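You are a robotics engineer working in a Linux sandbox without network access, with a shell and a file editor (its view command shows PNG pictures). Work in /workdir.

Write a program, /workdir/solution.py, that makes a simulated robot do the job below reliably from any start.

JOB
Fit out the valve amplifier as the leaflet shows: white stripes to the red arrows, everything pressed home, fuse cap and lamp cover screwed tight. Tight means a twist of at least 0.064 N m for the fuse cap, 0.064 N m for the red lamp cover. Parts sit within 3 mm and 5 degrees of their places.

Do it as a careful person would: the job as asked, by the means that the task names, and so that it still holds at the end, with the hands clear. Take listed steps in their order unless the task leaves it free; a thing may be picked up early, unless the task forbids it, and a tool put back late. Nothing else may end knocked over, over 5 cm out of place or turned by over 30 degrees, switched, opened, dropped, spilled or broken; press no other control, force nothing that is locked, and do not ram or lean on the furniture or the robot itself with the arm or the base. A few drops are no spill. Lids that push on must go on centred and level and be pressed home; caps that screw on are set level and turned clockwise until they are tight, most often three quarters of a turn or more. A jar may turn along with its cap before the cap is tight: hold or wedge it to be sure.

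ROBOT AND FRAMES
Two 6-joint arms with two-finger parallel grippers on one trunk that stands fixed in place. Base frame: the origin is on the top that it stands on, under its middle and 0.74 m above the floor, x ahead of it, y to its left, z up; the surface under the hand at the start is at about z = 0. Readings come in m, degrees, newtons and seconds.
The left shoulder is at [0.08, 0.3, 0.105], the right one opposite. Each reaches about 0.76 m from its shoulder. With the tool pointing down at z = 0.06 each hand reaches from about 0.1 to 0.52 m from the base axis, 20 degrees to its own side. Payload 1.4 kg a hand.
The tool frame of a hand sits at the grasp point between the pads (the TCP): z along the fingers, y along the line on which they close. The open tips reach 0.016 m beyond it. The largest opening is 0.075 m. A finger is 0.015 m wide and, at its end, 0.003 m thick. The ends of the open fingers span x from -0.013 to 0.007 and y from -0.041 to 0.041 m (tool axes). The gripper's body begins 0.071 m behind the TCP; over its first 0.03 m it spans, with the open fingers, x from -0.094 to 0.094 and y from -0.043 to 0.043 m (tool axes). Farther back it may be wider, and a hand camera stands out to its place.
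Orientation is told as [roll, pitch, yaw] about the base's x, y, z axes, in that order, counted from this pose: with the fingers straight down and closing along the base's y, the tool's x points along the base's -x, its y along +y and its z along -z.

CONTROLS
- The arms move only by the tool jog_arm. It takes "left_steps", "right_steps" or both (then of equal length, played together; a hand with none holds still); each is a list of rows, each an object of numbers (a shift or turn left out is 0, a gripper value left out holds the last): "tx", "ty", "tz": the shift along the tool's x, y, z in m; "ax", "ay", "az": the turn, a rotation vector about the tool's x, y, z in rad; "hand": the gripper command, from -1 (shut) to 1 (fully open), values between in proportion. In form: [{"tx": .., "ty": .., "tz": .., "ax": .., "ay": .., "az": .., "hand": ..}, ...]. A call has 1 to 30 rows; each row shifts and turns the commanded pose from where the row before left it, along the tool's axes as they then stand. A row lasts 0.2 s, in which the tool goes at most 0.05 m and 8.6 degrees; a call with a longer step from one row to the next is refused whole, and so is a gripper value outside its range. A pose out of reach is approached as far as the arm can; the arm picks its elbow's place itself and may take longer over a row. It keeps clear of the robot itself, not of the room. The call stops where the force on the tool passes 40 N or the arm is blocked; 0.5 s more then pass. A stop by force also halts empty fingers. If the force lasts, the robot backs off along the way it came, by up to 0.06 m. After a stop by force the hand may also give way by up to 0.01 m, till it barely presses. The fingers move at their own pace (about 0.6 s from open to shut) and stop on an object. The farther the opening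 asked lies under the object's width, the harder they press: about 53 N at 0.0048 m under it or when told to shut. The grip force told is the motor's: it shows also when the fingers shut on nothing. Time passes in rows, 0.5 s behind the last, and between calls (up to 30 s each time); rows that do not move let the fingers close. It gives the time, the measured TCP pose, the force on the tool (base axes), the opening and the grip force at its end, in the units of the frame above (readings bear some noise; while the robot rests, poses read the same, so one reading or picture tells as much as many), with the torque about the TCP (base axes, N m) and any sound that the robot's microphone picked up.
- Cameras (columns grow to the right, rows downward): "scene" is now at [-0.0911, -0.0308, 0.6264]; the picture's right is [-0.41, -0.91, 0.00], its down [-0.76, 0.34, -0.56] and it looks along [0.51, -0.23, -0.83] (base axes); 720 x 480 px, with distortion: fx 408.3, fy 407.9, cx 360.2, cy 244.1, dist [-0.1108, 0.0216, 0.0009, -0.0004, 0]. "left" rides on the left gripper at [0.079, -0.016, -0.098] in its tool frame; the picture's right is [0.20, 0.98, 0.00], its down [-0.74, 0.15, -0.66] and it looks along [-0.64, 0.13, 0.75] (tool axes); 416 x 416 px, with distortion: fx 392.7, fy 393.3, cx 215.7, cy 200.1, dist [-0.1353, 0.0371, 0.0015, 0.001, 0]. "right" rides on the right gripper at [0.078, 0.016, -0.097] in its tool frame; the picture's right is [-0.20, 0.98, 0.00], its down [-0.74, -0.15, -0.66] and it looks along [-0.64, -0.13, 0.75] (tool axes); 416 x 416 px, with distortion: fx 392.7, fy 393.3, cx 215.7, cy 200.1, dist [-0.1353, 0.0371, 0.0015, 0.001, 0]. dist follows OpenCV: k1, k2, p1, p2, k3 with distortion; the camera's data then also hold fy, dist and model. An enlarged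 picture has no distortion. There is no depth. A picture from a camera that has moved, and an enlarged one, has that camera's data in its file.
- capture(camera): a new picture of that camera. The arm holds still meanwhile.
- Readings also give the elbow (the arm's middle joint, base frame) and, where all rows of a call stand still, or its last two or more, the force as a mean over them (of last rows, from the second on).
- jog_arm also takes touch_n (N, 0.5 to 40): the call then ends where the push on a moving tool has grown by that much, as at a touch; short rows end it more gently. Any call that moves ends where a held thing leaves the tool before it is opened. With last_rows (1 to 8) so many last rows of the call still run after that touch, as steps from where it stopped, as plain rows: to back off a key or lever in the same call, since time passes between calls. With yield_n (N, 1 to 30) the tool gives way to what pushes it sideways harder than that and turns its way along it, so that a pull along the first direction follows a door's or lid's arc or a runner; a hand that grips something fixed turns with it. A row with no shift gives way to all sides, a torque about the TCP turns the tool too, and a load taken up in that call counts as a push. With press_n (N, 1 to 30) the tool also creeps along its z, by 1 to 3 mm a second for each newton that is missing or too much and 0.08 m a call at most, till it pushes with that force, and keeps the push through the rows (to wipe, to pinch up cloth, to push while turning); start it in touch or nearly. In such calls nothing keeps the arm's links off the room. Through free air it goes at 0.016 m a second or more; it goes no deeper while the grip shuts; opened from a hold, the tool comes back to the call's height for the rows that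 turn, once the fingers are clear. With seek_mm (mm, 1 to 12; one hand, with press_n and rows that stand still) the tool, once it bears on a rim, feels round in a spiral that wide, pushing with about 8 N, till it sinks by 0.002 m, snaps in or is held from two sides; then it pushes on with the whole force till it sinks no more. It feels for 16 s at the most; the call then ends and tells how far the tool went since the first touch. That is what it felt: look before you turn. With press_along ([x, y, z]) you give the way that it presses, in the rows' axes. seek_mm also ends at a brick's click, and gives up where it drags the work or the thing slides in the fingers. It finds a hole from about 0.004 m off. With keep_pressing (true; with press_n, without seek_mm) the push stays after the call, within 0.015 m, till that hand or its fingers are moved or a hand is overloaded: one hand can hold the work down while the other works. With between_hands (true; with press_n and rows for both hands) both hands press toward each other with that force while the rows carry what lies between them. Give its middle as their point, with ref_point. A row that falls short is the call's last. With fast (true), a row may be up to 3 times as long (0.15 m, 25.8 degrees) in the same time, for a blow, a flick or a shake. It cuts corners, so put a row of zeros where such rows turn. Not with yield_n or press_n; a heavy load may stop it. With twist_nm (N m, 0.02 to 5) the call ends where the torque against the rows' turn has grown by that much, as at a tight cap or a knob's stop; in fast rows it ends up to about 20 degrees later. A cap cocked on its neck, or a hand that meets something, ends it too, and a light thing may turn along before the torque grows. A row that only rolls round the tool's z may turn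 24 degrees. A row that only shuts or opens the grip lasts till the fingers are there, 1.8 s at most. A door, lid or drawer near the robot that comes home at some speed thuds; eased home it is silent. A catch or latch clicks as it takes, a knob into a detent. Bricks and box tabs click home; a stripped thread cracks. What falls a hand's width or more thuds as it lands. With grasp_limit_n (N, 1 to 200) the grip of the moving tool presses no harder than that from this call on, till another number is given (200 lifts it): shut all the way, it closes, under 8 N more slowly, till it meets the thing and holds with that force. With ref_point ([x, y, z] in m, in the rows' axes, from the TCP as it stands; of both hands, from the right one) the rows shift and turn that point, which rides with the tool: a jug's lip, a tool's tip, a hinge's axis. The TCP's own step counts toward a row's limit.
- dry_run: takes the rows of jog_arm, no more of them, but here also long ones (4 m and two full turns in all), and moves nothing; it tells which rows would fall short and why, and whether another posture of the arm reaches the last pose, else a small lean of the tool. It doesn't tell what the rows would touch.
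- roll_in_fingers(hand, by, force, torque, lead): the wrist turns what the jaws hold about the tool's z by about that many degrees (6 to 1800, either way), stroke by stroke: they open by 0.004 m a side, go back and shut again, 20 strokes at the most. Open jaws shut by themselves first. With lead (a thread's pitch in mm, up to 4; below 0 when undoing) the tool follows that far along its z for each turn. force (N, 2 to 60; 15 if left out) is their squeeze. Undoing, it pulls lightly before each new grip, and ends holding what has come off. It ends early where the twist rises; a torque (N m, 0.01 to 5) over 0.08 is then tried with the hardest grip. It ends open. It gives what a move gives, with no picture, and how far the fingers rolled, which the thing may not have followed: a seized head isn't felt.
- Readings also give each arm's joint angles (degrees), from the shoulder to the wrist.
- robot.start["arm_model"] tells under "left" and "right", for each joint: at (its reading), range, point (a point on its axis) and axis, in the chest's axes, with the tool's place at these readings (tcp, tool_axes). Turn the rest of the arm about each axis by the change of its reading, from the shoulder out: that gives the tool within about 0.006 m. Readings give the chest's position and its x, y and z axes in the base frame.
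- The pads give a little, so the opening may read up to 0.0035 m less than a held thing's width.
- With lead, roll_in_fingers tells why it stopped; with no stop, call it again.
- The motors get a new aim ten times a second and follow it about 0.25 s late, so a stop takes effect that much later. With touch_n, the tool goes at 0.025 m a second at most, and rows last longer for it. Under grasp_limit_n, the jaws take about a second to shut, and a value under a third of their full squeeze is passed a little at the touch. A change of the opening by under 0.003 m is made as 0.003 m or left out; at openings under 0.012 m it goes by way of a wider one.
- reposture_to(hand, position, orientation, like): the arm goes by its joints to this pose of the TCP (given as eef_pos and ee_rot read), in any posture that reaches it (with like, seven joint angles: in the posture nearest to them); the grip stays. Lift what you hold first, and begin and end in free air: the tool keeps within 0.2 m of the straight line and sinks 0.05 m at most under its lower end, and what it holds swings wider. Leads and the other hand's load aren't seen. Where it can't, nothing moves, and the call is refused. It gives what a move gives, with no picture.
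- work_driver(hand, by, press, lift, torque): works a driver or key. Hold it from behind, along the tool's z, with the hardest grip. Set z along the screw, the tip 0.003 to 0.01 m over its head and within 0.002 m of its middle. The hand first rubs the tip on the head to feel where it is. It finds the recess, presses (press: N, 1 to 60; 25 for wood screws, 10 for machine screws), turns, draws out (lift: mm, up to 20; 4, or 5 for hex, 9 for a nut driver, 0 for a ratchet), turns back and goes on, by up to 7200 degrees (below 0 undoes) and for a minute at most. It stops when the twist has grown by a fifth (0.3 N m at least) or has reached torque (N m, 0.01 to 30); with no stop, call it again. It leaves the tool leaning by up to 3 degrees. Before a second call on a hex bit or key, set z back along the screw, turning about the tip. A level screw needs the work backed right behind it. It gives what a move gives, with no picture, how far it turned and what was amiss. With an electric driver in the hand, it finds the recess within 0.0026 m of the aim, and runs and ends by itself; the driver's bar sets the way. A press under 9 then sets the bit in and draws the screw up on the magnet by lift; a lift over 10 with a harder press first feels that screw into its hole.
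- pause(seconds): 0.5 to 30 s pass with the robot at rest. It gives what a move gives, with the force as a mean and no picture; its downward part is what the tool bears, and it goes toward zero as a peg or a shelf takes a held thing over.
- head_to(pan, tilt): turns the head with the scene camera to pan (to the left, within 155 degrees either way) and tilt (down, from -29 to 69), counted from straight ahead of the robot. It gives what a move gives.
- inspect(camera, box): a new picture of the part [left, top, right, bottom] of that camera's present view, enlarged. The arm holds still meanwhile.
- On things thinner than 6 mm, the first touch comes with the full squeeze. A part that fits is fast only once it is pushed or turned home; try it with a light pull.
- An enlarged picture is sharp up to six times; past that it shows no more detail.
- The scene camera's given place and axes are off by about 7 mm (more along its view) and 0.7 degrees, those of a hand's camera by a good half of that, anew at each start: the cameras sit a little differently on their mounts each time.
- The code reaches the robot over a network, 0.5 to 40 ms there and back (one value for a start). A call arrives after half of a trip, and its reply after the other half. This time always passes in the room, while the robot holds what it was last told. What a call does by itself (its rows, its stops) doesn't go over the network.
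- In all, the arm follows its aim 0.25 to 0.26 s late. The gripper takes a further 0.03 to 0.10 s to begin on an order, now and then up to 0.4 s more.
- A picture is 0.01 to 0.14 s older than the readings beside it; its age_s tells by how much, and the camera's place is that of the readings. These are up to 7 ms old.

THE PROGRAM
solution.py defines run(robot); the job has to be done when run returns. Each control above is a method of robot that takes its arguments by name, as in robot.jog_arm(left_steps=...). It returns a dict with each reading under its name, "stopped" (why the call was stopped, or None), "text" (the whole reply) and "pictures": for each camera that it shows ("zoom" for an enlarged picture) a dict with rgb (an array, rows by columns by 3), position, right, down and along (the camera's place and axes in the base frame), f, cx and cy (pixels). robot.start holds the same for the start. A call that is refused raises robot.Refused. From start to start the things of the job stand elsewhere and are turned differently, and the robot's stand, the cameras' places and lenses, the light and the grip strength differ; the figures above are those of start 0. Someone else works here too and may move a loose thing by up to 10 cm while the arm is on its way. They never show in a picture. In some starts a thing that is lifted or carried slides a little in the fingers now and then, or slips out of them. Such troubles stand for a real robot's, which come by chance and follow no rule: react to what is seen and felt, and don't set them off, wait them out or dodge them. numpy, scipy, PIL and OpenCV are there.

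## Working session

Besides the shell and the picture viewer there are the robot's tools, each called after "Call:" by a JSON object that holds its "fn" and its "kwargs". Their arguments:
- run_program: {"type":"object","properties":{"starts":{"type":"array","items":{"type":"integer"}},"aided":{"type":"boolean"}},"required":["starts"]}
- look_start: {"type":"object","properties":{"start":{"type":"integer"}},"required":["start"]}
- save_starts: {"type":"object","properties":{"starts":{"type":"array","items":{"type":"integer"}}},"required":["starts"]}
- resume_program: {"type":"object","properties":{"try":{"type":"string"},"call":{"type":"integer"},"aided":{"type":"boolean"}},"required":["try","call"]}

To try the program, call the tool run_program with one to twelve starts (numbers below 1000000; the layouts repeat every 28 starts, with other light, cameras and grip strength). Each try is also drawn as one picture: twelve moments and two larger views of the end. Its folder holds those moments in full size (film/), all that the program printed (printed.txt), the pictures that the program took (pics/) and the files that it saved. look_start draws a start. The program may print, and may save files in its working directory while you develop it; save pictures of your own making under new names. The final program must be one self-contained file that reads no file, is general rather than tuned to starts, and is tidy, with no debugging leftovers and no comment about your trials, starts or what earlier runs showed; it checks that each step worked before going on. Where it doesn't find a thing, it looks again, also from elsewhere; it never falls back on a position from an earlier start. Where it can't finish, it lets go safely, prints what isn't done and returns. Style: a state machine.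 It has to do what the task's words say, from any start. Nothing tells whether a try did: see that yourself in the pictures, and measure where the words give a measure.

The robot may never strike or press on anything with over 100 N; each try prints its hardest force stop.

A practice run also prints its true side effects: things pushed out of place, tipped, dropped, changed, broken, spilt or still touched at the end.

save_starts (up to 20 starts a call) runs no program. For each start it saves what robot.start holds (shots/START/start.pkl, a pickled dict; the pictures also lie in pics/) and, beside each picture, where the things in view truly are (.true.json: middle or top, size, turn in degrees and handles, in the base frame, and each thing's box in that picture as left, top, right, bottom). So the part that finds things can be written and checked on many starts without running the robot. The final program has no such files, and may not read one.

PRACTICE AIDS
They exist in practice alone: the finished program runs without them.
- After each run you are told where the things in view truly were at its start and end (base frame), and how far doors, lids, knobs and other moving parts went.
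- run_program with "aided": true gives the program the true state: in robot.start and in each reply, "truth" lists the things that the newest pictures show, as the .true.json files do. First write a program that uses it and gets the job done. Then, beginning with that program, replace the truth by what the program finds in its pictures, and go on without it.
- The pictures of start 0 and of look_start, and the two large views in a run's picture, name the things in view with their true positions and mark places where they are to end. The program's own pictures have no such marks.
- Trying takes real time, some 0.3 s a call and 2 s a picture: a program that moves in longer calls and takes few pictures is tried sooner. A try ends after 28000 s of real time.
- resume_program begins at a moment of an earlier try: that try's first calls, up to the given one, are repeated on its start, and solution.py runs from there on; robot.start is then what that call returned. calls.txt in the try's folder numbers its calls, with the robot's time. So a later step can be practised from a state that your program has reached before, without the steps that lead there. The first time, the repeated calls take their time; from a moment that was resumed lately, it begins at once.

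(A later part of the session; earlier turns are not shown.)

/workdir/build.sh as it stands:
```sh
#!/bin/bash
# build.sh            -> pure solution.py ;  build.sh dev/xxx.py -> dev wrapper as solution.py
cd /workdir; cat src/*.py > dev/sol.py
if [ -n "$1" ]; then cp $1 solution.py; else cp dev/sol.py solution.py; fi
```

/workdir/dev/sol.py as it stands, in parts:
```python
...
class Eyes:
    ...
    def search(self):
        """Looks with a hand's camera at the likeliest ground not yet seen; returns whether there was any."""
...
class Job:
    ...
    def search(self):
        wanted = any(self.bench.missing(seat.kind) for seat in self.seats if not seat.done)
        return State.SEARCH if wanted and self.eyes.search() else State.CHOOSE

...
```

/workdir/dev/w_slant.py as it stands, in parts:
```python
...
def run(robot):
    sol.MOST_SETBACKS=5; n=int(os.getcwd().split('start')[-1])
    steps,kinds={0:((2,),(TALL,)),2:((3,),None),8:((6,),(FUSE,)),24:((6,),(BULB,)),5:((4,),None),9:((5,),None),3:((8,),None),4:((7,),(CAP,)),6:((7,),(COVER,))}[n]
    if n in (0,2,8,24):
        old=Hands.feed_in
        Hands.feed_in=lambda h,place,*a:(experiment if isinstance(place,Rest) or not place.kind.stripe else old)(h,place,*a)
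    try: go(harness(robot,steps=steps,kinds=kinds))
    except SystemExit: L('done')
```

```bash
cd /workdir; sed -i 's/5:((4,),None),9:((5,),None),3:((8,),None),4:((7,),(CAP,))/5:((4,5),None),9:((5,),None),3:((8,),None),4:((7,),None)/' dev/w_slant.py; ./build.sh dev/w_slant.py
```

```text
(no output)
```

Call:
{"fn": "run_program", "kwargs": {"starts": [0,2,8,24], "aided": true}}

```text
start 0: the program ran to its end; ended at 1201 s after 959 calls; force stops 0; side effects: amp tall is still touched; picture: runs/021_start0/film.png
truly, at the start (base frame, m): white fuse middle [0.283, -0.529, 0.024], turned -86.0 degrees; pilot bulb middle [0.181, -0.356, 0.013], turned -17.0 degrees; tall valve middle [0.213, -0.066, 0.015], turned 26.0 degrees; tall valve middle [0.15, 0.044, 0.015], turned -47.0 degrees; rectifier valve middle [0.391, 0.041, 0.063], turned -90.0 degrees; blue capacitor middle [0.541, 0.01, 0.017], turned -58.0 degrees; blue capacitor middle [0.465, -0.098, 0.016], turned -145.0 degrees; short valve middle [0.126, -0.209, 0.014], turned -171.0 degrees; short valve middle [0.487, -0.154, 0.014], turned -94.0 degrees; short valve middle [0.475, -0.213, 0.014], turned 36.0 degrees; valve shield middle [0.474, -0.571, 0.025], turned -74.0 degrees; valve shield middle [0.344, -0.703, 0.018], turned -149.0 degrees; valve shield middle [0.166, -0.663, 0.018], turned 175.0 degrees; fuse cap middle [0.609, -0.657, 0.009], turned 76.0 degrees; cream knob middle [0.433, -0.689, 0.009], turned 165.0 degrees; cream knob middle [0.19, -0.559, 0.009], turned -74.0 degrees
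truly, at the end (base frame, m): pilot bulb middle [0.181, -0.356, 0.013], turned -17.0 degrees; tall valve middle [0.213, -0.066, 0.015], turned 26.0 degrees; tall valve middle [0.272, -0.027, 0.07], turned -135.0 degrees; rectifier valve middle [0.39, 0.039, 0.063], turned -89.0 degrees; blue capacitor middle [0.541, 0.01, 0.017], turned -58.0 degrees; blue capacitor middle [0.465, -0.098, 0.016], turned -145.0 degrees; short valve middle [0.126, -0.209, 0.014], turned -171.0 degrees; short valve middle [0.487, -0.154, 0.014], turned -94.0 degrees; valve rack middle [0.36, 0.007, 0.011], turned -88.0 degrees; amplifier chassis middle [0.345, -0.28, 0.062], turned -90.0 degrees; red t-shirt middle [0.44, 0.229, 0.028], its own corners (two of the hem, then the upper outer ends) [[0.377, 0.247, 0.002], [0.406, 0.16, 0.002], [0.436, 0.133, 0.001], [0.396, 0.311, 0.001]], the middle of its top edge [0.539, 0.208, 0.002], 20% lying open; amplifier leaflet middle [0.619, -0.28, 0.133], turned -90.0 degrees
set_down: jog_arm was refused: row 1 steps farther than a row can; nothing moved
set_down: jog_arm was refused: row 1 steps farther than a row can; nothing moved
set_down: jog_arm was refused: row 1 steps farther than a row can; nothing moved
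set_down: jog_arm was refused: row 1 steps farther than a row can; nothing moved
set_down: jog_arm was refused: row 1 steps farther than a row can; nothing moved
finish: jog_arm was refused: row 1 steps farther than a row can; nothing moved
Not done: step 2, a tall valve.
Not done: step 2, a tall valve.

start 2: the program ran to its end; ended at 517 s after 393 calls; force stops 0; side effects: amp can is still touched; picture: runs/021_start2/film.png
truly, at the start (base frame, m): white fuse middle [0.268, -0.188, 0.024], turned -90.0 degrees; pilot bulb middle [0.397, -0.225, 0.021], turned 85.0 degrees; tall valve middle [0.161, 0.404, 0.015], turned 171.0 degrees; tall valve middle [0.391, 0.329, 0.058], turned -90.0 degrees; rectifier valve middle [0.204, 0.466, 0.017], turned 93.0 degrees; blue capacitor middle [0.514, 0.323, 0.017], turned -17.0 degrees; blue capacitor middle [0.47, 0.249, 0.017], turned 152.0 degrees; short valve middle [0.206, 0.201, 0.014], turned -166.0 degrees; short valve middle [0.136, 0.022, 0.014], turned 166.0 degrees; short valve middle [0.573, 0.398, 0.014], turned 95.0 degrees; valve shield middle [0.549, -0.231, 0.018], turned -41.0 degrees; valve shield middle [0.472, -0.112, 0.018], turned -27.0 degrees; valve shield middle [0.049, -0.149, 0.018], turned 138.0 degrees; fuse cap middle [0.145, -0.227, 0.009], turned 176.0 degrees; red lamp cover middle [0.281, -0.217, 0.016], turned 15.0 degrees; cream knob middle [0.439, -0.354, 0.009], turned -171.0 degrees
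truly, at the end (base frame, m): pilot bulb middle [0.397, -0.225, 0.021], turned 85.0 degrees; tall valve middle [0.16, 0.394, 0.015], turned 170.0 degrees; tall valve middle [0.378, 0.325, 0.058], turned -86.0 degrees; blue capacitor middle [0.514, 0.323, 0.017], turned -17.0 degrees; blue capacitor middle [0.309, 0.382, 0.065], turned -154.0 degrees; short valve middle [0.206, 0.201, 0.014], turned -166.0 degrees; short valve middle [0.136, 0.022, 0.014], turned 166.0 degrees; short valve middle [0.573, 0.398, 0.014], turned 95.0 degrees; valve shield middle [0.549, -0.231, 0.018], turned -41.0 degrees; valve shield middle [0.472, -0.112, 0.018], turned -27.0 degrees; valve rack middle [0.345, 0.353, 0.011], turned -86.0 degrees; red t-shirt middle [0.44, 0.579, 0.028], its own corners (two of the hem, then the upper outer ends) [[0.377, 0.597, 0.002], [0.406, 0.51, 0.002], [0.436, 0.483, 0.001], [0.396, 0.661, 0.001]], the middle of its top edge [0.539, 0.558, 0.002], 20% lying open; amplifier chassis middle [0.345, 0.07, 0.062], turned -90.0 degrees; amplifier leaflet middle [0.619, 0.07, 0.133], turned -90.0 degrees
approach: no blue capacitor shows where it was expected

start 8: the program ran to its end; ended at 159 s after 144 calls; force stops 0; side effects: amp fuse is still touched; picture: runs/021_start8/film.png
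truly, at the start (base frame, m): white fuse middle [0.268, -0.238, 0.024], turned -90.0 degrees; pilot bulb middle [0.083, -0.062, 0.013], turned -139.0 degrees; tall valve middle [0.125, 0.168, 0.015], turned 83.0 degrees; tall valve middle [0.149, 0.279, 0.015], turned -173.0 degrees; rectifier valve middle [0.632, 0.317, 0.017], turned -150.0 degrees; blue capacitor middle [0.53, 0.303, 0.017], turned 2.0 degrees; short valve middle [0.135, 0.072, 0.014], turned -31.0 degrees; short valve middle [0.207, 0.035, 0.014], turned -65.0 degrees; short valve middle [0.335, 0.295, 0.046], turned -91.0 degrees; valve shield middle [0.469, -0.326, 0.025], turned -47.0 degrees; valve shield middle [0.316, -0.245, 0.026], turned -144.0 degrees; valve shield middle [0.614, -0.277, 0.018], turned 136.0 degrees; fuse cap middle [0.125, -0.181, 0.009], turned -10.0 degrees; red lamp cover middle [0.285, -0.383, 0.009], turned -55.0 degrees; cream knob middle [0.152, -0.282, 0.009], turned 39.0 degrees; cream knob middle [0.185, -0.129, 0.009], turned -129.0 degrees
truly, at the end (base frame, m): white fuse middle [0.291, -0.087, 0.117], turned -75.0 degrees; tall valve middle [0.125, 0.168, 0.015], turned 83.0 degrees; tall valve middle [0.149, 0.279, 0.015], turned -173.0 degrees; rectifier valve middle [0.632, 0.317, 0.017], turned -150.0 degrees; blue capacitor middle [0.53, 0.303, 0.017], turned 2.0 degrees; blue capacitor middle [0.153, 0.378, 0.017], turned -101.0 degrees; short valve middle [0.135, 0.072, 0.014], turned -31.0 degrees; short valve middle [0.207, 0.035, 0.014], turned -65.0 degrees; short valve middle [0.335, 0.295, 0.046], turned -91.0 degrees; amplifier chassis middle [0.345, 0.02, 0.062], turned -90.0 degrees; amplifier leaflet middle [0.584, 0.027, 0.133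], turned -96.0 degrees; valve rack middle [0.367, 0.325, 0.011], turned -91.0 degrees
insert: jog_arm was refused: row 1 steps farther than a row can; nothing moved
insert: jog_arm was refused: row 1 steps farther than a row can; nothing moved
carry: there is no place for the white fuse as it is held
carry: there is no place for the white fuse as it is held
carry: there is no place for the white fuse as it is held
finish: there is no place for the white fuse as it is held
Not done: step 6, a white fuse.

start 24: the program ran to its end; ended at 261 s after 254 calls; force stops 0; side effects: none; picture: runs/021_start24/film.png
truly, at the start (base frame, m): white fuse middle [0.249, -0.321, 0.024], turned -92.0 degrees; pilot bulb middle [0.346, -0.48, 0.013], turned -33.0 degrees; tall valve middle [0.126, 0.186, 0.015], turned 1.0 degrees; tall valve middle [0.14, -0.002, 0.015], turned -122.0 degrees; rectifier valve middle [0.394, 0.227, 0.063], turned -88.0 degrees; blue capacitor middle [0.561, 0.179, 0.017], turned -154.0 degrees; blue capacitor middle [0.332, 0.308, 0.017], turned 108.0 degrees; short valve middle [0.183, 0.262, 0.014], turned 158.0 degrees; short valve middle [0.27, 0.223, 0.046], turned -88.0 degrees; short valve middle [0.191, -0.132, 0.014], turned 125.0 degrees; valve shield middle [0.103, -0.156, 0.018], turned 6.0 degrees; valve shield middle [0.451, -0.38, 0.026], turned -140.0 degrees; valve shield middle [0.454, -0.512, 0.018], turned -14.0 degrees; red lamp cover middle [0.393, -0.531, 0.009], turned 129.0 degrees; cream knob middle [0.284, -0.362, 0.017], turned 168.0 degrees; cream knob middle [0.392, -0.331, 0.017], turned -7.0 degrees
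truly, at the end (base frame, m): pilot bulb middle [0.175, 0.074, 0.013], turned -36.0 degrees; tall valve middle [0.126, 0.186, 0.015], turned 1.0 degrees; tall valve middle [0.14, -0.002, 0.015], turned -122.0 degrees; rectifier valve middle [0.394, 0.227, 0.063], turned -88.0 degrees; blue capacitor middle [0.561, 0.179, 0.017], turned -154.0 degrees; blue capacitor middle [0.332, 0.308, 0.017], turned 108.0 degrees; short valve middle [0.183, 0.262, 0.014], turned 158.0 degrees; short valve middle [0.27, 0.223, 0.046], turned -88.0 degrees; short valve middle [0.191, -0.132, 0.014], turned 125.0 degrees; cream knob middle [0.482, -0.076, 0.009], turned -9.0 degrees
insert: jog_arm was refused: row 1 steps farther than a row can; nothing moved
insert: jog_arm was refused: row 1 steps farther than a row can; nothing moved
insert: jog_arm was refused: row 1 steps farther than a row can; nothing moved
insert: jog_arm was refused: row 1 steps farther than a row can; nothing moved
insert: jog_arm was refused: row 1 steps farther than a row can; nothing moved
Not done: step 6, a pilot bulb.
```

Call:
{"fn": "run_program", "kwargs": {"starts": [5,9,3,4], "aided": true}}

```text
start 5: the program ran to its end; ended at 491 s after 380 calls; force stops 0; side effects: amp small is still touched; picture: runs/022_start5/film.png
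truly, at the start (base frame, m): pilot bulb middle [0.286, -0.493, 0.021], turned -128.0 degrees; tall valve middle [0.425, 0.078, 0.017], turned 157.0 degrees; tall valve middle [0.164, 0.035, 0.015], turned -37.0 degrees; rectifier valve middle [0.122, -0.035, 0.017], turned -109.0 degrees; blue capacitor middle [0.025, 0.109, 0.017], turned 66.0 degrees; blue capacitor middle [0.521, 0.143, 0.017], turned 162.0 degrees; short valve middle [0.43, -0.094, 0.014], turned 165.0 degrees; short valve middle [0.133, 0.219, 0.014], turned 1.0 degrees; short valve middle [0.145, -0.178, 0.014], turned 89.0 degrees; valve shield middle [0.05, -0.154, 0.018], turned -47.0 degrees; valve shield middle [0.528, -0.408, 0.018], turned -93.0 degrees; valve shield middle [0.433, -0.235, 0.018], turned 59.0 degrees; red lamp cover middle [0.284, -0.392, 0.017], turned 103.0 degrees; cream knob middle [0.26, -0.599, 0.009], turned -32.0 degrees; cream knob middle [0.336, -0.45, 0.017], turned 179.0 degrees; cream knob middle [0.378, -0.573, 0.009], turned -67.0 degrees
truly, at the end (base frame, m): tall valve middle [0.425, 0.078, 0.017], turned 157.0 degrees; tall valve middle [0.164, 0.035, 0.015], turned -37.0 degrees; rectifier valve middle [0.122, -0.035, 0.017], turned -109.0 degrees; blue capacitor middle [0.025, 0.109, 0.017], turned 66.0 degrees; blue capacitor middle [0.521, 0.143, 0.017], turned 162.0 degrees; short valve middle [0.289, 0.008, 0.083], turned -88.0 degrees; short valve middle [0.133, 0.219, 0.014], turned 1.0 degrees; short valve middle [0.217, 0.134, 0.056], turned 29.0 degrees; valve shield middle [0.05, -0.154, 0.018], turned -47.0 degrees; valve shield middle [0.433, -0.235, 0.018], turned 59.0 degrees; valve rack middle [0.31, 0.164, 0.011], turned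 -92.0 degrees; amplifier chassis middle [0.295, -0.13, 0.062], turned -90.0 degrees; red t-shirt middle [0.39, 0.379, 0.028], its own corners (two of the hem, then the upper outer ends) [[0.327, 0.397, 0.002], [0.356, 0.31, 0.002], [0.386, 0.283, 0.001], [0.346, 0.461, 0.001]], the middle of its top edge [0.489, 0.358, 0.002], 20% lying open; amplifier leaflet middle [0.569, -0.13, 0.133], turned -90.0 degrees
approach: no short valve shows where it was expected
approach: the left arm did not get through its move: out of reach
approach: the left arm did not get through its move: out of reach
approach: the left arm did not get through its move: out of reach
set_down: the short valve does not go in
finish: the short valve does not go in
Not done: step 4, a short valve.
Not done: step 4, a short valve.
Not done: step 5, a valve shield.
Not done: step 5, a valve shield.
Not done: step 5, a valve shield.

start 9: the program ran to its end; ended at 138 s after 113 calls; force stops 0; side effects: none; picture: runs/022_start9/film.png
truly, at the start (base frame, m): pilot bulb middle [0.204, -0.451, 0.013], turned -40.0 degrees; tall valve middle [0.157, 0.105, 0.015], turned -64.0 degrees; tall valve middle [0.215, -0.051, 0.015], turned -37.0 degrees; rectifier valve middle [0.391, 0.141, 0.063], turned -90.0 degrees; blue capacitor middle [0.502, 0.074, 0.017], turned 174.0 degrees; blue capacitor middle [0.47, 0.202, 0.017], turned -90.0 degrees; short valve middle [0.216, -0.116, 0.014], turned -12.0 degrees; short valve middle [0.088, -0.063, 0.014], turned 120.0 degrees; short valve middle [0.553, 0.141, 0.014], turned 88.0 degrees; valve shield middle [0.375, -0.453, 0.026], turned -65.0 degrees; valve shield middle [0.255, -0.612, 0.018], turned 108.0 degrees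; valve shield middle [0.613, -0.49, 0.018], turned 109.0 degrees; fuse cap middle [0.191, -0.267, 0.009], turned 89.0 degrees; red lamp cover middle [0.22, -0.193, 0.009], turned 111.0 degrees; cream knob middle [0.145, -0.216, 0.009], turned -39.0 degrees; cream knob middle [0.471, -0.592, 0.009], turned -14.0 degrees
truly, at the end (base frame, m): white fuse middle [0.268, -0.438, 0.024], turned -90.0 degrees; pilot bulb middle [0.204, -0.451, 0.013], turned -40.0 degrees; tall valve middle [0.157, 0.105, 0.015], turned -64.0 degrees; tall valve middle [0.215, -0.051, 0.015], turned -37.0 degrees; rectifier valve middle [0.391, 0.141, 0.063], turned -90.0 degrees; blue capacitor middle [0.502, 0.074, 0.017], turned 174.0 degrees; blue capacitor middle [0.47, 0.202, 0.017], turned -90.0 degrees; short valve middle [0.216, -0.116, 0.014], turned -12.0 degrees; short valve middle [0.088, -0.063, 0.014], turned 120.0 degrees; short valve middle [0.553, 0.141, 0.014], turned 88.0 degrees; valve shield middle [0.255, -0.612, 0.018], turned 108.0 degrees; valve shield middle [0.172, 0.025, 0.035], turned 11.0 degrees; fuse cap middle [0.191, -0.267, 0.009], turned 89.0 degrees; red lamp cover middle [0.22, -0.193, 0.009], turned 111.0 degrees; cream knob middle [0.145, -0.216, 0.009], turned -39.0 degrees; cream knob middle [0.239, -0.484, 0.017], turned 96.0 degrees
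insert: the valve shield does not go home
recover: jog_arm was refused: row 1 steps farther than a row can; nothing moved
recover: jog_arm was refused: row 1 steps farther than a row can; nothing moved
recover: jog_arm was refused: row 1 steps farther than a row can; nothing moved
recover: jog_arm was refused: row 1 steps farther than a row can; nothing moved
Not done: step 5, a valve shield.
Not done: step 5, a valve shield.
Not done: step 5, a valve shield.

start 3: the program ran to its end; ended at 195 s after 162 calls; force stops 0; side effects: none; picture: runs/022_start3/film.png
truly, at the start (base frame, m): white fuse middle [0.26, -0.547, 0.024], turned -90.0 degrees; tall valve middle [0.106, 0.072, 0.015], turned -155.0 degrees; tall valve middle [0.482, -0.093, 0.018], turned -125.0 degrees; rectifier valve middle [0.099, -0.116, 0.017], turned -66.0 degrees; blue capacitor middle [0.467, -0.244, 0.016], turned 149.0 degrees; blue capacitor middle [0.293, 0.099, 0.017], turned -101.0 degrees; short valve middle [0.204, -0.108, 0.014], turned -11.0 degrees; short valve middle [0.191, -0.36, 0.014], turned -99.0 degrees; short valve middle [0.611, 0.027, 0.014], turned 152.0 degrees; valve shield middle [0.466, -0.567, 0.026], turned -160.0 degrees; valve shield middle [0.608, -0.597, 0.018], turned -132.0 degrees; valve shield middle [0.06, -0.503, 0.018], turned 128.0 degrees; fuse cap middle [0.211, -0.724, 0.009], turned 178.0 degrees; cream knob middle [0.525, -0.541, 0.009], turned -136.0 degrees; cream knob middle [0.442, -0.614, 0.017], turned 119.0 degrees; cream knob middle [0.4, -0.648, 0.017], turned -3.0 degrees
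truly, at the end (base frame, m): tall valve middle [0.106, 0.072, 0.015], turned -155.0 degrees; tall valve middle [0.482, -0.093, 0.018], turned -125.0 degrees; rectifier valve middle [0.099, -0.116, 0.017], turned -66.0 degrees; blue capacitor middle [0.467, -0.244, 0.016], turned 149.0 degrees; blue capacitor middle [0.293, 0.099, 0.017], turned -101.0 degrees; short valve middle [0.204, -0.108, 0.014], turned -11.0 degrees; short valve middle [0.191, -0.36, 0.014], turned -99.0 degrees; short valve middle [0.611, 0.027, 0.014], turned 152.0 degrees; valve shield middle [0.06, -0.503, 0.018], turned 128.0 degrees; red lamp cover middle [0.153, -0.486, 0.009], turned 43.0 degrees; cream knob middle [0.277, -0.128, 0.068], turned -41.0 degrees; cream knob middle [0.277, -0.18, 0.068], turned -125.0 degrees; cream knob middle [0.114, -0.375, 0.009], turned -25.0 degrees; cream knob middle [0.277, -0.284, 0.068], turned -40.0 degrees; amplifier chassis middle [0.345, -0.28, 0.062], turned -90.0 degrees; valve rack middle [0.36, 0.01, 0.011], turned -90.0 degrees
approach: the cream knob does not show from above the hold
approach: no cream knob shows where it was expected
CRASH

start 4: the program ran to its end; ended at 376 s after 256 calls; force stops 0; side effects: none; picture: runs/022_start4/film.png
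truly, at the start (base frame, m): white fuse middle [0.268, -0.338, 0.024], turned -90.0 degrees; tall valve middle [0.242, 0.317, 0.015], turned 75.0 degrees; tall valve middle [0.391, 0.179, 0.058], turned -90.0 degrees; rectifier valve middle [0.152, -0.003, 0.017], turned 77.0 degrees; blue capacitor middle [0.542, 0.299, 0.017], turned 40.0 degrees; blue capacitor middle [0.484, 0.081, 0.016], turned -121.0 degrees; short valve middle [0.157, 0.156, 0.014], turned -141.0 degrees; short valve middle [0.477, 0.036, 0.014], turned -117.0 degrees; short valve middle [0.568, 0.19, 0.014], turned 21.0 degrees; valve shield middle [0.217, -0.225, 0.018], turned -174.0 degrees; valve shield middle [0.443, -0.517, 0.018], turned -42.0 degrees; valve shield middle [0.551, -0.402, 0.018], turned 106.0 degrees; red lamp cover middle [0.341, -0.298, 0.013], turned 91.0 degrees; cream knob middle [0.369, -0.507, 0.009], turned 46.0 degrees; cream knob middle [0.137, -0.215, 0.009], turned 85.0 degrees; cream knob middle [0.485, -0.282, 0.009], turned 18.0 degrees
truly, at the end (base frame, m): pilot bulb middle [0.473, -0.148, 0.013], turned -53.0 degrees; tall valve middle [0.242, 0.317, 0.015], turned 75.0 degrees; tall valve middle [0.391, 0.179, 0.058], turned -90.0 degrees; rectifier valve middle [0.152, -0.003, 0.017], turned 77.0 degrees; blue capacitor middle [0.542, 0.299, 0.017], turned 40.0 degrees; blue capacitor middle [0.484, 0.081, 0.016], turned -121.0 degrees; short valve middle [0.157, 0.156, 0.014], turned -141.0 degrees; short valve middle [0.477, 0.036, 0.014], turned -117.0 degrees; short valve middle [0.568, 0.19, 0.014], turned 21.0 degrees; valve shield middle [0.217, -0.225, 0.018], turned -174.0 degrees; red lamp cover middle [0.277, -0.226, 0.076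], turned -128.0 degrees
grasp: the right arm did not get through its move: out of reach
approach: there is no good view of the fuse cap
fasten: the right arm did not get through its move: stopped in row 5 (right hand): the torque grew by the amount asked; the commanded pose is now the measured one
recover: the right arm did not get through its move: stopped in row 3 (right hand): the held thing left the tool; the commanded pose is now the measured one
approach: there is no good view of the fuse cap
Not done: step 7, a fuse cap.
Not done: step 7, a red lamp cover.
```

```bash
cd /workdir; ls -ld --time-style=full-iso runs/02[12]*/ ; stat -c '%w %y %n' runs/02[12]*/log.txt
```

```text
drwxr-xr-x 5 agent agent 4096 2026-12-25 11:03:19.716934613 +0000 runs/021_start0/
drwxr-xr-x 5 agent agent 4096 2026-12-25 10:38:07.968870850 +0000 runs/021_start2/
drwxr-xr-x 5 agent agent 4096 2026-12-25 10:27:30.640843968 +0000 runs/021_start24/
drwxr-xr-x 5 agent agent 4096 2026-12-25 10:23:21.172833446 +0000 runs/021_start8/
drwxr-xr-x 5 agent agent 4096 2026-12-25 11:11:32.388955393 +0000 runs/022_start3/
drwxr-xr-x 5 agent agent 4096 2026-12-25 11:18:14.716972362 +0000 runs/022_start4/
drwxr-xr-x 5 agent agent 4096 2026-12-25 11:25:04.348989640 +0000 runs/022_start5/
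drwxr-xr-x 5 agent agent 4096 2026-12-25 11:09:23.656949963 +0000 runs/022_start9/
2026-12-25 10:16:52.476817051 +0000 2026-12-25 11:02:34.416932702 +0000 runs/021_start0/log.txt
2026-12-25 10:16:53.228817083 +0000 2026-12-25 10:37:06.476868256 +0000 runs/021_start2/log.txt
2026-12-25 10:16:49.412816922 +0000 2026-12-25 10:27:07.024842972 +0000 runs/021_start24/log.txt
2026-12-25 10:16:51.016816990 +0000 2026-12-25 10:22:41.336831766 +0000 runs/021_start8/log.txt
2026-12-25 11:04:38.624937941 +0000 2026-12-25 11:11:12.448954552 +0000 runs/022_start3/log.txt
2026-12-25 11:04:40.212938008 +0000 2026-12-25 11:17:49.932971317 +0000 runs/022_start4/log.txt
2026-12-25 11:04:32.672937690 +0000 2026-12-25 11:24:16.024987602 +0000 runs/022_start5/log.txt
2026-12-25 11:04:38.988937956 +0000 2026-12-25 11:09:12.244949482 +0000 runs/022_start9/log.txt
```

```bash
cd /workdir; for s in 0 2 8 24; do echo == $s; grep -c TRIAL runs/021_start$s/log.txt; done; cat > /tmp/w/t1.py <<'E'
import re,sys,collections,numpy as np
for s in sys.argv[1:]:
    R=[]
    for l in open(f'/workdir/runs/{s}/log.txt'):
        m=re.search(r'TRIAL (\S+)\s+d (\d) tilt (\d+) fz (\S+) fu (\S+) e (\S+) (\S+) ok (\d)',l)
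        if m: R.append([float(x) for x in m.groups()[1:]])
    R=np.array(R); print(s,len(R))
    if not len(R): continue
    for k,n in enumerate(('d','tilt','fz','fu')): print(' ',n,{v:'%d/%d'%(R[R[:,k]==v,-1].sum(),(R[:,k]==v).sum()) for v in np.unique(R[:,k])})
    for n,k in (('eu',4),('ev',5)): print(' ',n,{a:'%d/%d'%(R[(R[:,k]>=a)&(R[:,k]<a+1),-1].sum(),((R[:,k]>=a)&(R[:,k]<a+1)).sum()) for a in range(-3,3)})
E
python3 /tmp/w/t1.py 021_start{0,2,8,24}; grep -E "TRIAL|aim says|TROUBLE|rack n|carry" runs/021_start0/log.txt | head -60 | cut -c1-190
```

```text
== 0
135
== 2
41
== 8
9
== 24
14
021_start0 135
  d {np.float64(0.0): '10/18', np.float64(1.0): '11/33', np.float64(2.0): '17/40', np.float64(3.0): '19/44'}
  tilt {np.float64(6.0): '28/41', np.float64(10.0): '13/67', np.float64(15.0): '16/27'}
  fz {np.float64(1.5): '27/54', np.float64(3.0): '30/81'}
  fu {np.float64(0.5): '12/56', np.float64(2.0): '45/79'}
  eu {-3: '11/15', -2: '8/18', -1: '12/30', 0: '10/38', 1: '9/21', 2: '7/11'}
  ev {-3: '4/9', -2: '17/26', -1: '13/33', 0: '8/27', 1: '10/22', 2: '5/14'}
021_start2 41
  d {np.float64(0.0): '7/8', np.float64(1.0): '3/9', np.float64(2.0): '4/9', np.float64(3.0): '12/15'}
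  tilt {np.float64(6.0): '3/9', np.float64(10.0): '10/16', np.float64(15.0): '13/16'}
  fz {np.float64(1.5): '15/23', np.float64(3.0): '11/18'}
  fu {np.float64(0.5): '12/24', np.float64(2.0): '14/17'}
  eu {-3: '2/5', -2: '7/9', -1: '1/2', 0: '5/8', 1: '7/11', 2: '4/6'}
  ev {-3: '2/5', -2: '4/8', -1: '6/9', 0: '7/7', 1: '5/7', 2: '2/5'}
021_start8 9
  d {np.float64(1.0): '4/7', np.float64(3.0): '1/2'}
  tilt {np.float64(8.0): '2/2', np.float64(14.0): '3/7'}
  fz {np.float64(1.5): '3/4', np.float64(3.0): '2/5'}
  fu {np.float64(0.5): '2/4', np.float64(2.0): '3/5'}
  eu {-3: '0/0', -2: '1/1', -1: '2/3', 0: '1/4', 1: '1/1', 2: '0/0'}
  ev {-3: '0/0', -2: '1/2', -1: '2/3', 0: '2/4', 1: '0/0', 2: '0/0'}
021_start24 14
  d {np.float64(0.0): '3/3', np.float64(1.0): '5/5', np.float64(2.0): '3/3', np.float64(3.0): '3/3'}
  tilt {np.float64(8.0): '3/3', np.float64(14.0): '11/11'}
  fz {np.float64(3.0): '14/14'}
  fu {np.float64(0.5): '8/8', np.float64(2.0): '6/6'}
  eu {-3: '0/0', -2: '3/3', -1: '3/3', 0: '8/8', 1: '0/0', 2: '0/0'}
  ev {-3: '0/0', -2: '0/0', -1: '9/9', 0: '5/5', 1: '0/0', 2: '0/0'}
  75 carry cpu 0.7 -> lay [-197. -322.   16.] toolz [   0.6   -0.4 -100. ]
 101 carry cpu 0.4 -> hole [-76.2 261.1   8. ] toolz [-37.   64.5 -66.8]
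 101    rack n 1 d [-1.8  0.3] 0.0
 108 TRIAL tall  d 3 tilt 10 fz 3.0 fu 0.5 e 0.0 0.0 ok 0 [-4.9 -1.  -0.4] [-3.8 -0.8 -0.2] [-3.1 -1.2 -0.4] [-4.  -0.5 -0.1] [-3.9 -1.3  0.6]
 116 TRIAL tall  d 0 tilt 10 fz 3.0 fu 2.0 e -0.1 -0.2 ok 1 [-3.5 -1.  -0.1] [ 6.1 -0.3 -5.2] [  7.2  -0.  -11.4] [  6.8  -0.  -11.5] [  5.3  -0.3 -10.8]
 124 TRIAL tall  d 2 tilt 6 fz 3.0 fu 2.0 e 0.0 -1.6 ok 1 [-7.2 -1.1 -0.3] [ 2.7  1.2 -4.5] [  2.3   0.8 -10.3] [  1.8   0.7 -10.8] [  2.2   0.6 -10.3]
 132 TRIAL tall  d 3 tilt 6 fz 3.0 fu 0.5 e -0.7 -2.0 ok 0 [-2.8 -1.3 -0.9] [-1.9 -1.6 -1.3] [-2.2 -1.3 -0.5] [-2.3 -1.2 -0.4] [-2.1 -1.9  0.5]
 133    rack n 1 d [0.2 0.4] 0.0
 133     aim says [-1.4  4.3]
 140 TRIAL tall  d 1 tilt 6 fz 1.5 fu 0.5 e -2.2 1.3 ok 0 [-8.5  1.5  3.1] [-2.8  1.6 -0.2] [-2.5  1.9  0. ] [-2.5  1.2 -0.5] [-2.6  1.6 -0.1]
 148 TRIAL tall  d 2 tilt 6 fz 3.0 fu 2.0 e 2.9 0.6 ok 1 [-3.2  1.9 -0.9] [ 1.7  1.2 -4.6] [ 2.1  0.7 -9.4] [  1.3   0.4 -10.5] [  1.5   0.2 -10.3]
 156 TRIAL tall  d 3 tilt 15 fz 1.5 fu 2.0 e -0.0 2.5 ok 1 [-1.6  0.6 -3.7] [ 0.   1.5 -6.4] [ 3.   2.  -9.4] [  0.7   1.7 -11. ] [  0.6   0.8 -10.5]
 164 TRIAL tall  d 2 tilt 15 fz 1.5 fu 2.0 e 0.5 -2.6 ok 1 [-4.4 -0.3 -1. ] [ 0.8  0.8 -2.1] [ 2.   0.5 -8.8] [ -0.4  -0.1 -11.1] [  0.4  -0.3 -10.2]
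 165    rack n 0 d [0. 0.] 0.0
 165     aim says [-0.6  3.6]
 173 TRIAL tall  d 3 tilt 10 fz 1.5 fu 0.5 e 1.7 1.4 ok 1 [-1.6  0.7 -1.2] [ 0.5  1.3 -4.8] [ 1.7  1.9 -7.1] [  1.1   2.  -10.8] [  0.8   1.2 -10.5]
 181 TRIAL tall  d 3 tilt 6 fz 3.0 fu 2.0 e 0.0 -2.4 ok 0 [-2.4 -2.6 -0.3] [ 1.7 -1.6 -1.4] [ 2.4 -2.  -0.7] [ 0.4 -2.2 -0.3] [ 0.6 -2.8  0.2]
 189 TRIAL tall  d 1 tilt 6 fz 3.0 fu 2.0 e -1.0 -1.7 ok 1 [-6.8 -2.2  1.6] [ 0.6 -1.4 -6.3] [ 1.5 -2.2 -8. ] [  0.2  -2.5 -11.1] [  0.   -1.2 -10.8]
 197 TRIAL tall  d 1 tilt 6 fz 3.0 fu 0.5 e 1.6 1.9 ok 0 [-4.4  0.2 -0.5] [-3.7 -0.2 -0.7] [-3.9  0.9 -0.5] [-4.6  0.3 -0.7] [-4.2  0.7  0.1]
 198    rack n 0 d [0. 0.] 0.0
 198     aim says [-0.5  4.5]
 205 TRIAL tall  d 0 tilt 6 fz 1.5 fu 2.0 e -2.7 0.4 ok 1 [-8.1 -2.6  1. ] [ 1.8  0.7 -2.9] [ 2.6  1.5 -7.6] [  2.8   1.5 -11.3] [  1.9   1.7 -10.9]
 214 TRIAL tall  d 2 tilt 6 fz 3.0 fu 0.5 e -1.8 2.1 ok 0 [-8.9  2.9  2.7] [-2.7  5.5  0.7] [-1.5  4.7 -0.3] [-2.1  4.7 -0.5] [-1.9  4.9  0.1]
 223 TRIAL tall  d 3 tilt 6 fz 3.0 fu 2.0 e -0.7 1.8 ok 1 [-2.8  1.9 -1.5] [ 2.   0.8 -4.9] [ 2.5  1.4 -9.3] [ -0.2   1.5 -11. ] [ -0.2   1.2 -10.7]
 231 TRIAL tall  d 2 tilt 15 fz 1.5 fu 2.0 e -1.8 -1.0 ok 1 [-6.6  0.5  0.2] [ 1.9  0.5 -1.2] [ 2.3  0.1 -6.3] [ -0.3   0.4 -10.8] [ -0.    0.2 -10.6]
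 239 TRIAL tall  d 2 tilt 6 fz 3.0 fu 2.0 e 2.7 1.0 ok 1 [-3.6  1.9 -0.6] [ 2.8  0.6 -3.8] [ 3.2  0.7 -9.4] [  2.4   0.3 -10.8] [  2.6   0.2 -10.6]
 247 TRIAL tall  d 1 tilt 10 fz 3.0 fu 0.5 e -1.6 1.4 ok 0 [-6.6  0.9  0.7] [-5.5  0.5  0.6] [-6.   1.3  1.1] [-6.5  1.3  1.1] [-6.   1.   1.7]
 248    rack n 1 d [-0.2  0.3] 0.0
 248     aim says [-1.3  5.4]
 255 TRIAL tall  d 3 tilt 10 fz 1.5 fu 2.0 e -2.6 1.4 ok 1 [-5.5  2.1 -0.5] [ 0.9 -0.2 -3.3] [ 2.7  0.4 -5.5] [  0.4   0.6 -10. ] [  0.2  -0.7 -10.2]
 263 TRIAL tall  d 1 tilt 15 fz 3.0 fu 0.5 e -1.8 1.5 ok 0 [-7.5 -0.5  1.1] [-0.7 -0.7 -1.1] [-0.4 -0.  -0.7] [-0.1 -0.8 -0.6] [-0.6 -0.6 -0.2]
 272 TRIAL tall  d 2 tilt 15 fz 3.0 fu 0.5 e 0.5 -2.6 ok 0 [-6.6 -1.5  0.9] [-5.4 -1.   1. ] [-2.1 -1.2 -0.6] [-3.  -1.6 -0.7] [-2.6 -1.6 -0.1]
 273    rack n 1 d [-0.4 -0.4] 0.0
 273     aim says [-1.6  4.9]
 280 TRIAL tall  d 3 tilt 15 fz 3.0 fu 2.0 e -1.2 -0.2 ok 1 [-3.3  0.9 -2. ] [ 0.8 -0.3 -4.5] [  2.6   0.6 -11. ] [  0.3   0.4 -11. ] [  0.3   0.  -10.3]
 288 TRIAL tall  d 3 tilt 6 fz 3.0 fu 2.0 e -1.0 1.2 ok 1 [-3.8  1.3 -1. ] [ 2.4  0.1 -3.3] [ 2.8  0.5 -7.7] [  0.5   0.3 -10.8] [ -0.4  -0.4 -10.5]
 296 TRIAL tall  d 2 tilt 15 fz 1.5 fu 2.0 e 2.1 -1.8 ok 1 [-4.4 -0.  -0.5] [ 1.7  0.8 -1.8] [ 2.7  0.8 -6.6] [  0.1   0.8 -10.4] [  0.1   0.5 -10.3]
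 304 TRIAL tall  d 1 tilt 6 fz 1.5 fu 2.0 e -1.0 -2.7 ok 1 [-6.5 -3.2  0.1] [ 1.2 -1.8 -0.2] [ 2.  -1.6 -0.1] [ 1.  -1.4 -3.5] [ 1.2 -1.1 -4.9]
 305    rack n 1 d [ 1.7 -0.4] 0.0
 305     aim says [0.4 4.2]
 312 TRIAL tall  d 3 tilt 6 fz 1.5 fu 2.0 e -2.0 -0.8 ok 1 [-4.1  0.9 -0.9] [ 1.7 -0.2 -4.5] [ 3.   0.5 -6.9] [  0.9   0.5 -11.1] [  0.4   0.3 -10.7]
 321 TRIAL tall  d 3 tilt 15 fz 1.5 fu 2.0 e 1.6 1.9 ok 1 [-3.9  2.1  0.1] [ 1.4  0.4 -1.3] [ 3.4  1.1 -3.9] [ 0.7  1.1 -8.4] [ 0.7 -0.2 -8.9]
 329 TRIAL tall  d 2 tilt 6 fz 3.0 fu 2.0 e -0.0 -1.2 ok 1 [-5.4  0.3 -0.6] [ 1.8  0.7 -3.2] [ 1.8  0.5 -7.1] [  0.7   0.6 -10.9] [  1.3   0.6 -10.6]
 337 TRIAL tall  d 3 tilt 6 fz 3.0 fu 2.0 e -0.7 1.2 ok 1 [-2.1  1.2 -1.2] [ 2.2  0.2 -4.7] [ 3.1  1.3 -8.5] [  0.9   1.1 -11.1] [  0.7  -0.  -10.8]
 338    rack n 0 d [0. 0.] 0.0
 338     aim says [1.1 4.5]
 345 TRIAL tall  d 1 tilt 15 fz 3.0 fu 0.5 e 1.3 1.5 ok 0 [-4.6  0.7 -1.3] [-3.   0.7 -2. ] [-3.   1.6 -0.6] [-3.1  0.9 -0.9] [-4.   1.4  0. ]
 353 TRIAL tall  d 1 tilt 15 fz 3.0 fu 0.5 e -1.8 0.3 ok 0 [-7.  -0.3  1.1] [-2.9 -0.8 -1.2] [-3.   0.3 -0.5] [-3.2 -0.1 -0.3] [-3.8  0.4  0. ]
 361 TRIAL tall  d 1 tilt 6 fz 1.5 fu 2.0 e 1.7 0.3 ok 1 [-4.1 -1.  -0.1] [ 2.3 -0.7 -4.5] [ 2.8 -0.9 -6.4] [  1.4  -2.2 -10.4] [  1.5  -1.3 -10.4]
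 363 TROUBLE in set_down : jog_arm was refused: row 1 steps farther than a row can; nothing moved
 366 carry cpu 0.1 -> hole [-76.2 261.1   8. ] toolz [ 18.3  72.8 -66.1]
 366    rack n 0 d [0. 0.] 0.0
 373 TRIAL tall  d 3 tilt 10 fz 3.0 fu 0.5 e 0.0 0.0 ok 0 [-2.4  1.9 -2. ] [-0.9  2.  -2.1] [-0.6  1.9 -0.9] [-1.6  2.3 -0.9] [-1.4  1.2  0.2]
 381 TRIAL tall  d 0 tilt 10 fz 3.0 fu 2.0 e 0.0 -0.2 ok 1 [-3.2 -2.7 -1.5] [ 1.2 -1.1 -2.2] [ 6.4  0.1 -9.7] [  6.1   0.2 -11.2] [  5.1   0.  -10.4]
 389 TRIAL tall  d 2 tilt 6 fz 3.0 fu 2.0 e 1.2 -1.2 ok 1 [-4.6 -1.  -0.6] [ 0.2  1.6 -7.6] [  1.9   1.5 -10.3] [  0.9   1.6 -11.2] [  1.8   2.  -10.5]
 397 TRIAL tall  d 3 tilt 6 fz 3.0 fu 0.5 e 0.9 -1.9 ok 1 [-2.8 -0.9 -1.3] [ 0.7  0.9 -4.2] [ 0.6  1.  -9.5] [  0.3   1.1 -11. ] [ -0.4   0.6 -10.1]
 398    rack n 1 d [-0.8 -1.2] 0.0
 398     aim says [1.  3.2]
 406 TRIAL tall  d 1 tilt 6 fz 1.5 fu 0.5 e -2.5 -0.7 ok 1 [-6.2  0.5  0.4] [-0.7 -0.6 -1.1] [ 0.  -0.5 -4.9] [-0.  -1.5 -8.1] [-0.2 -0.5 -8.4]
 414 TRIAL tall  d 2 tilt 6 fz 3.0 fu 2.0 e 1.7 2.5 ok 0 [-4.4  3.3  0.2] [1.9 3.9 0.4] [ 3.6  3.6 -0.1] [ 3.   3.4 -0.4] [4.  3.2 0.4]
```

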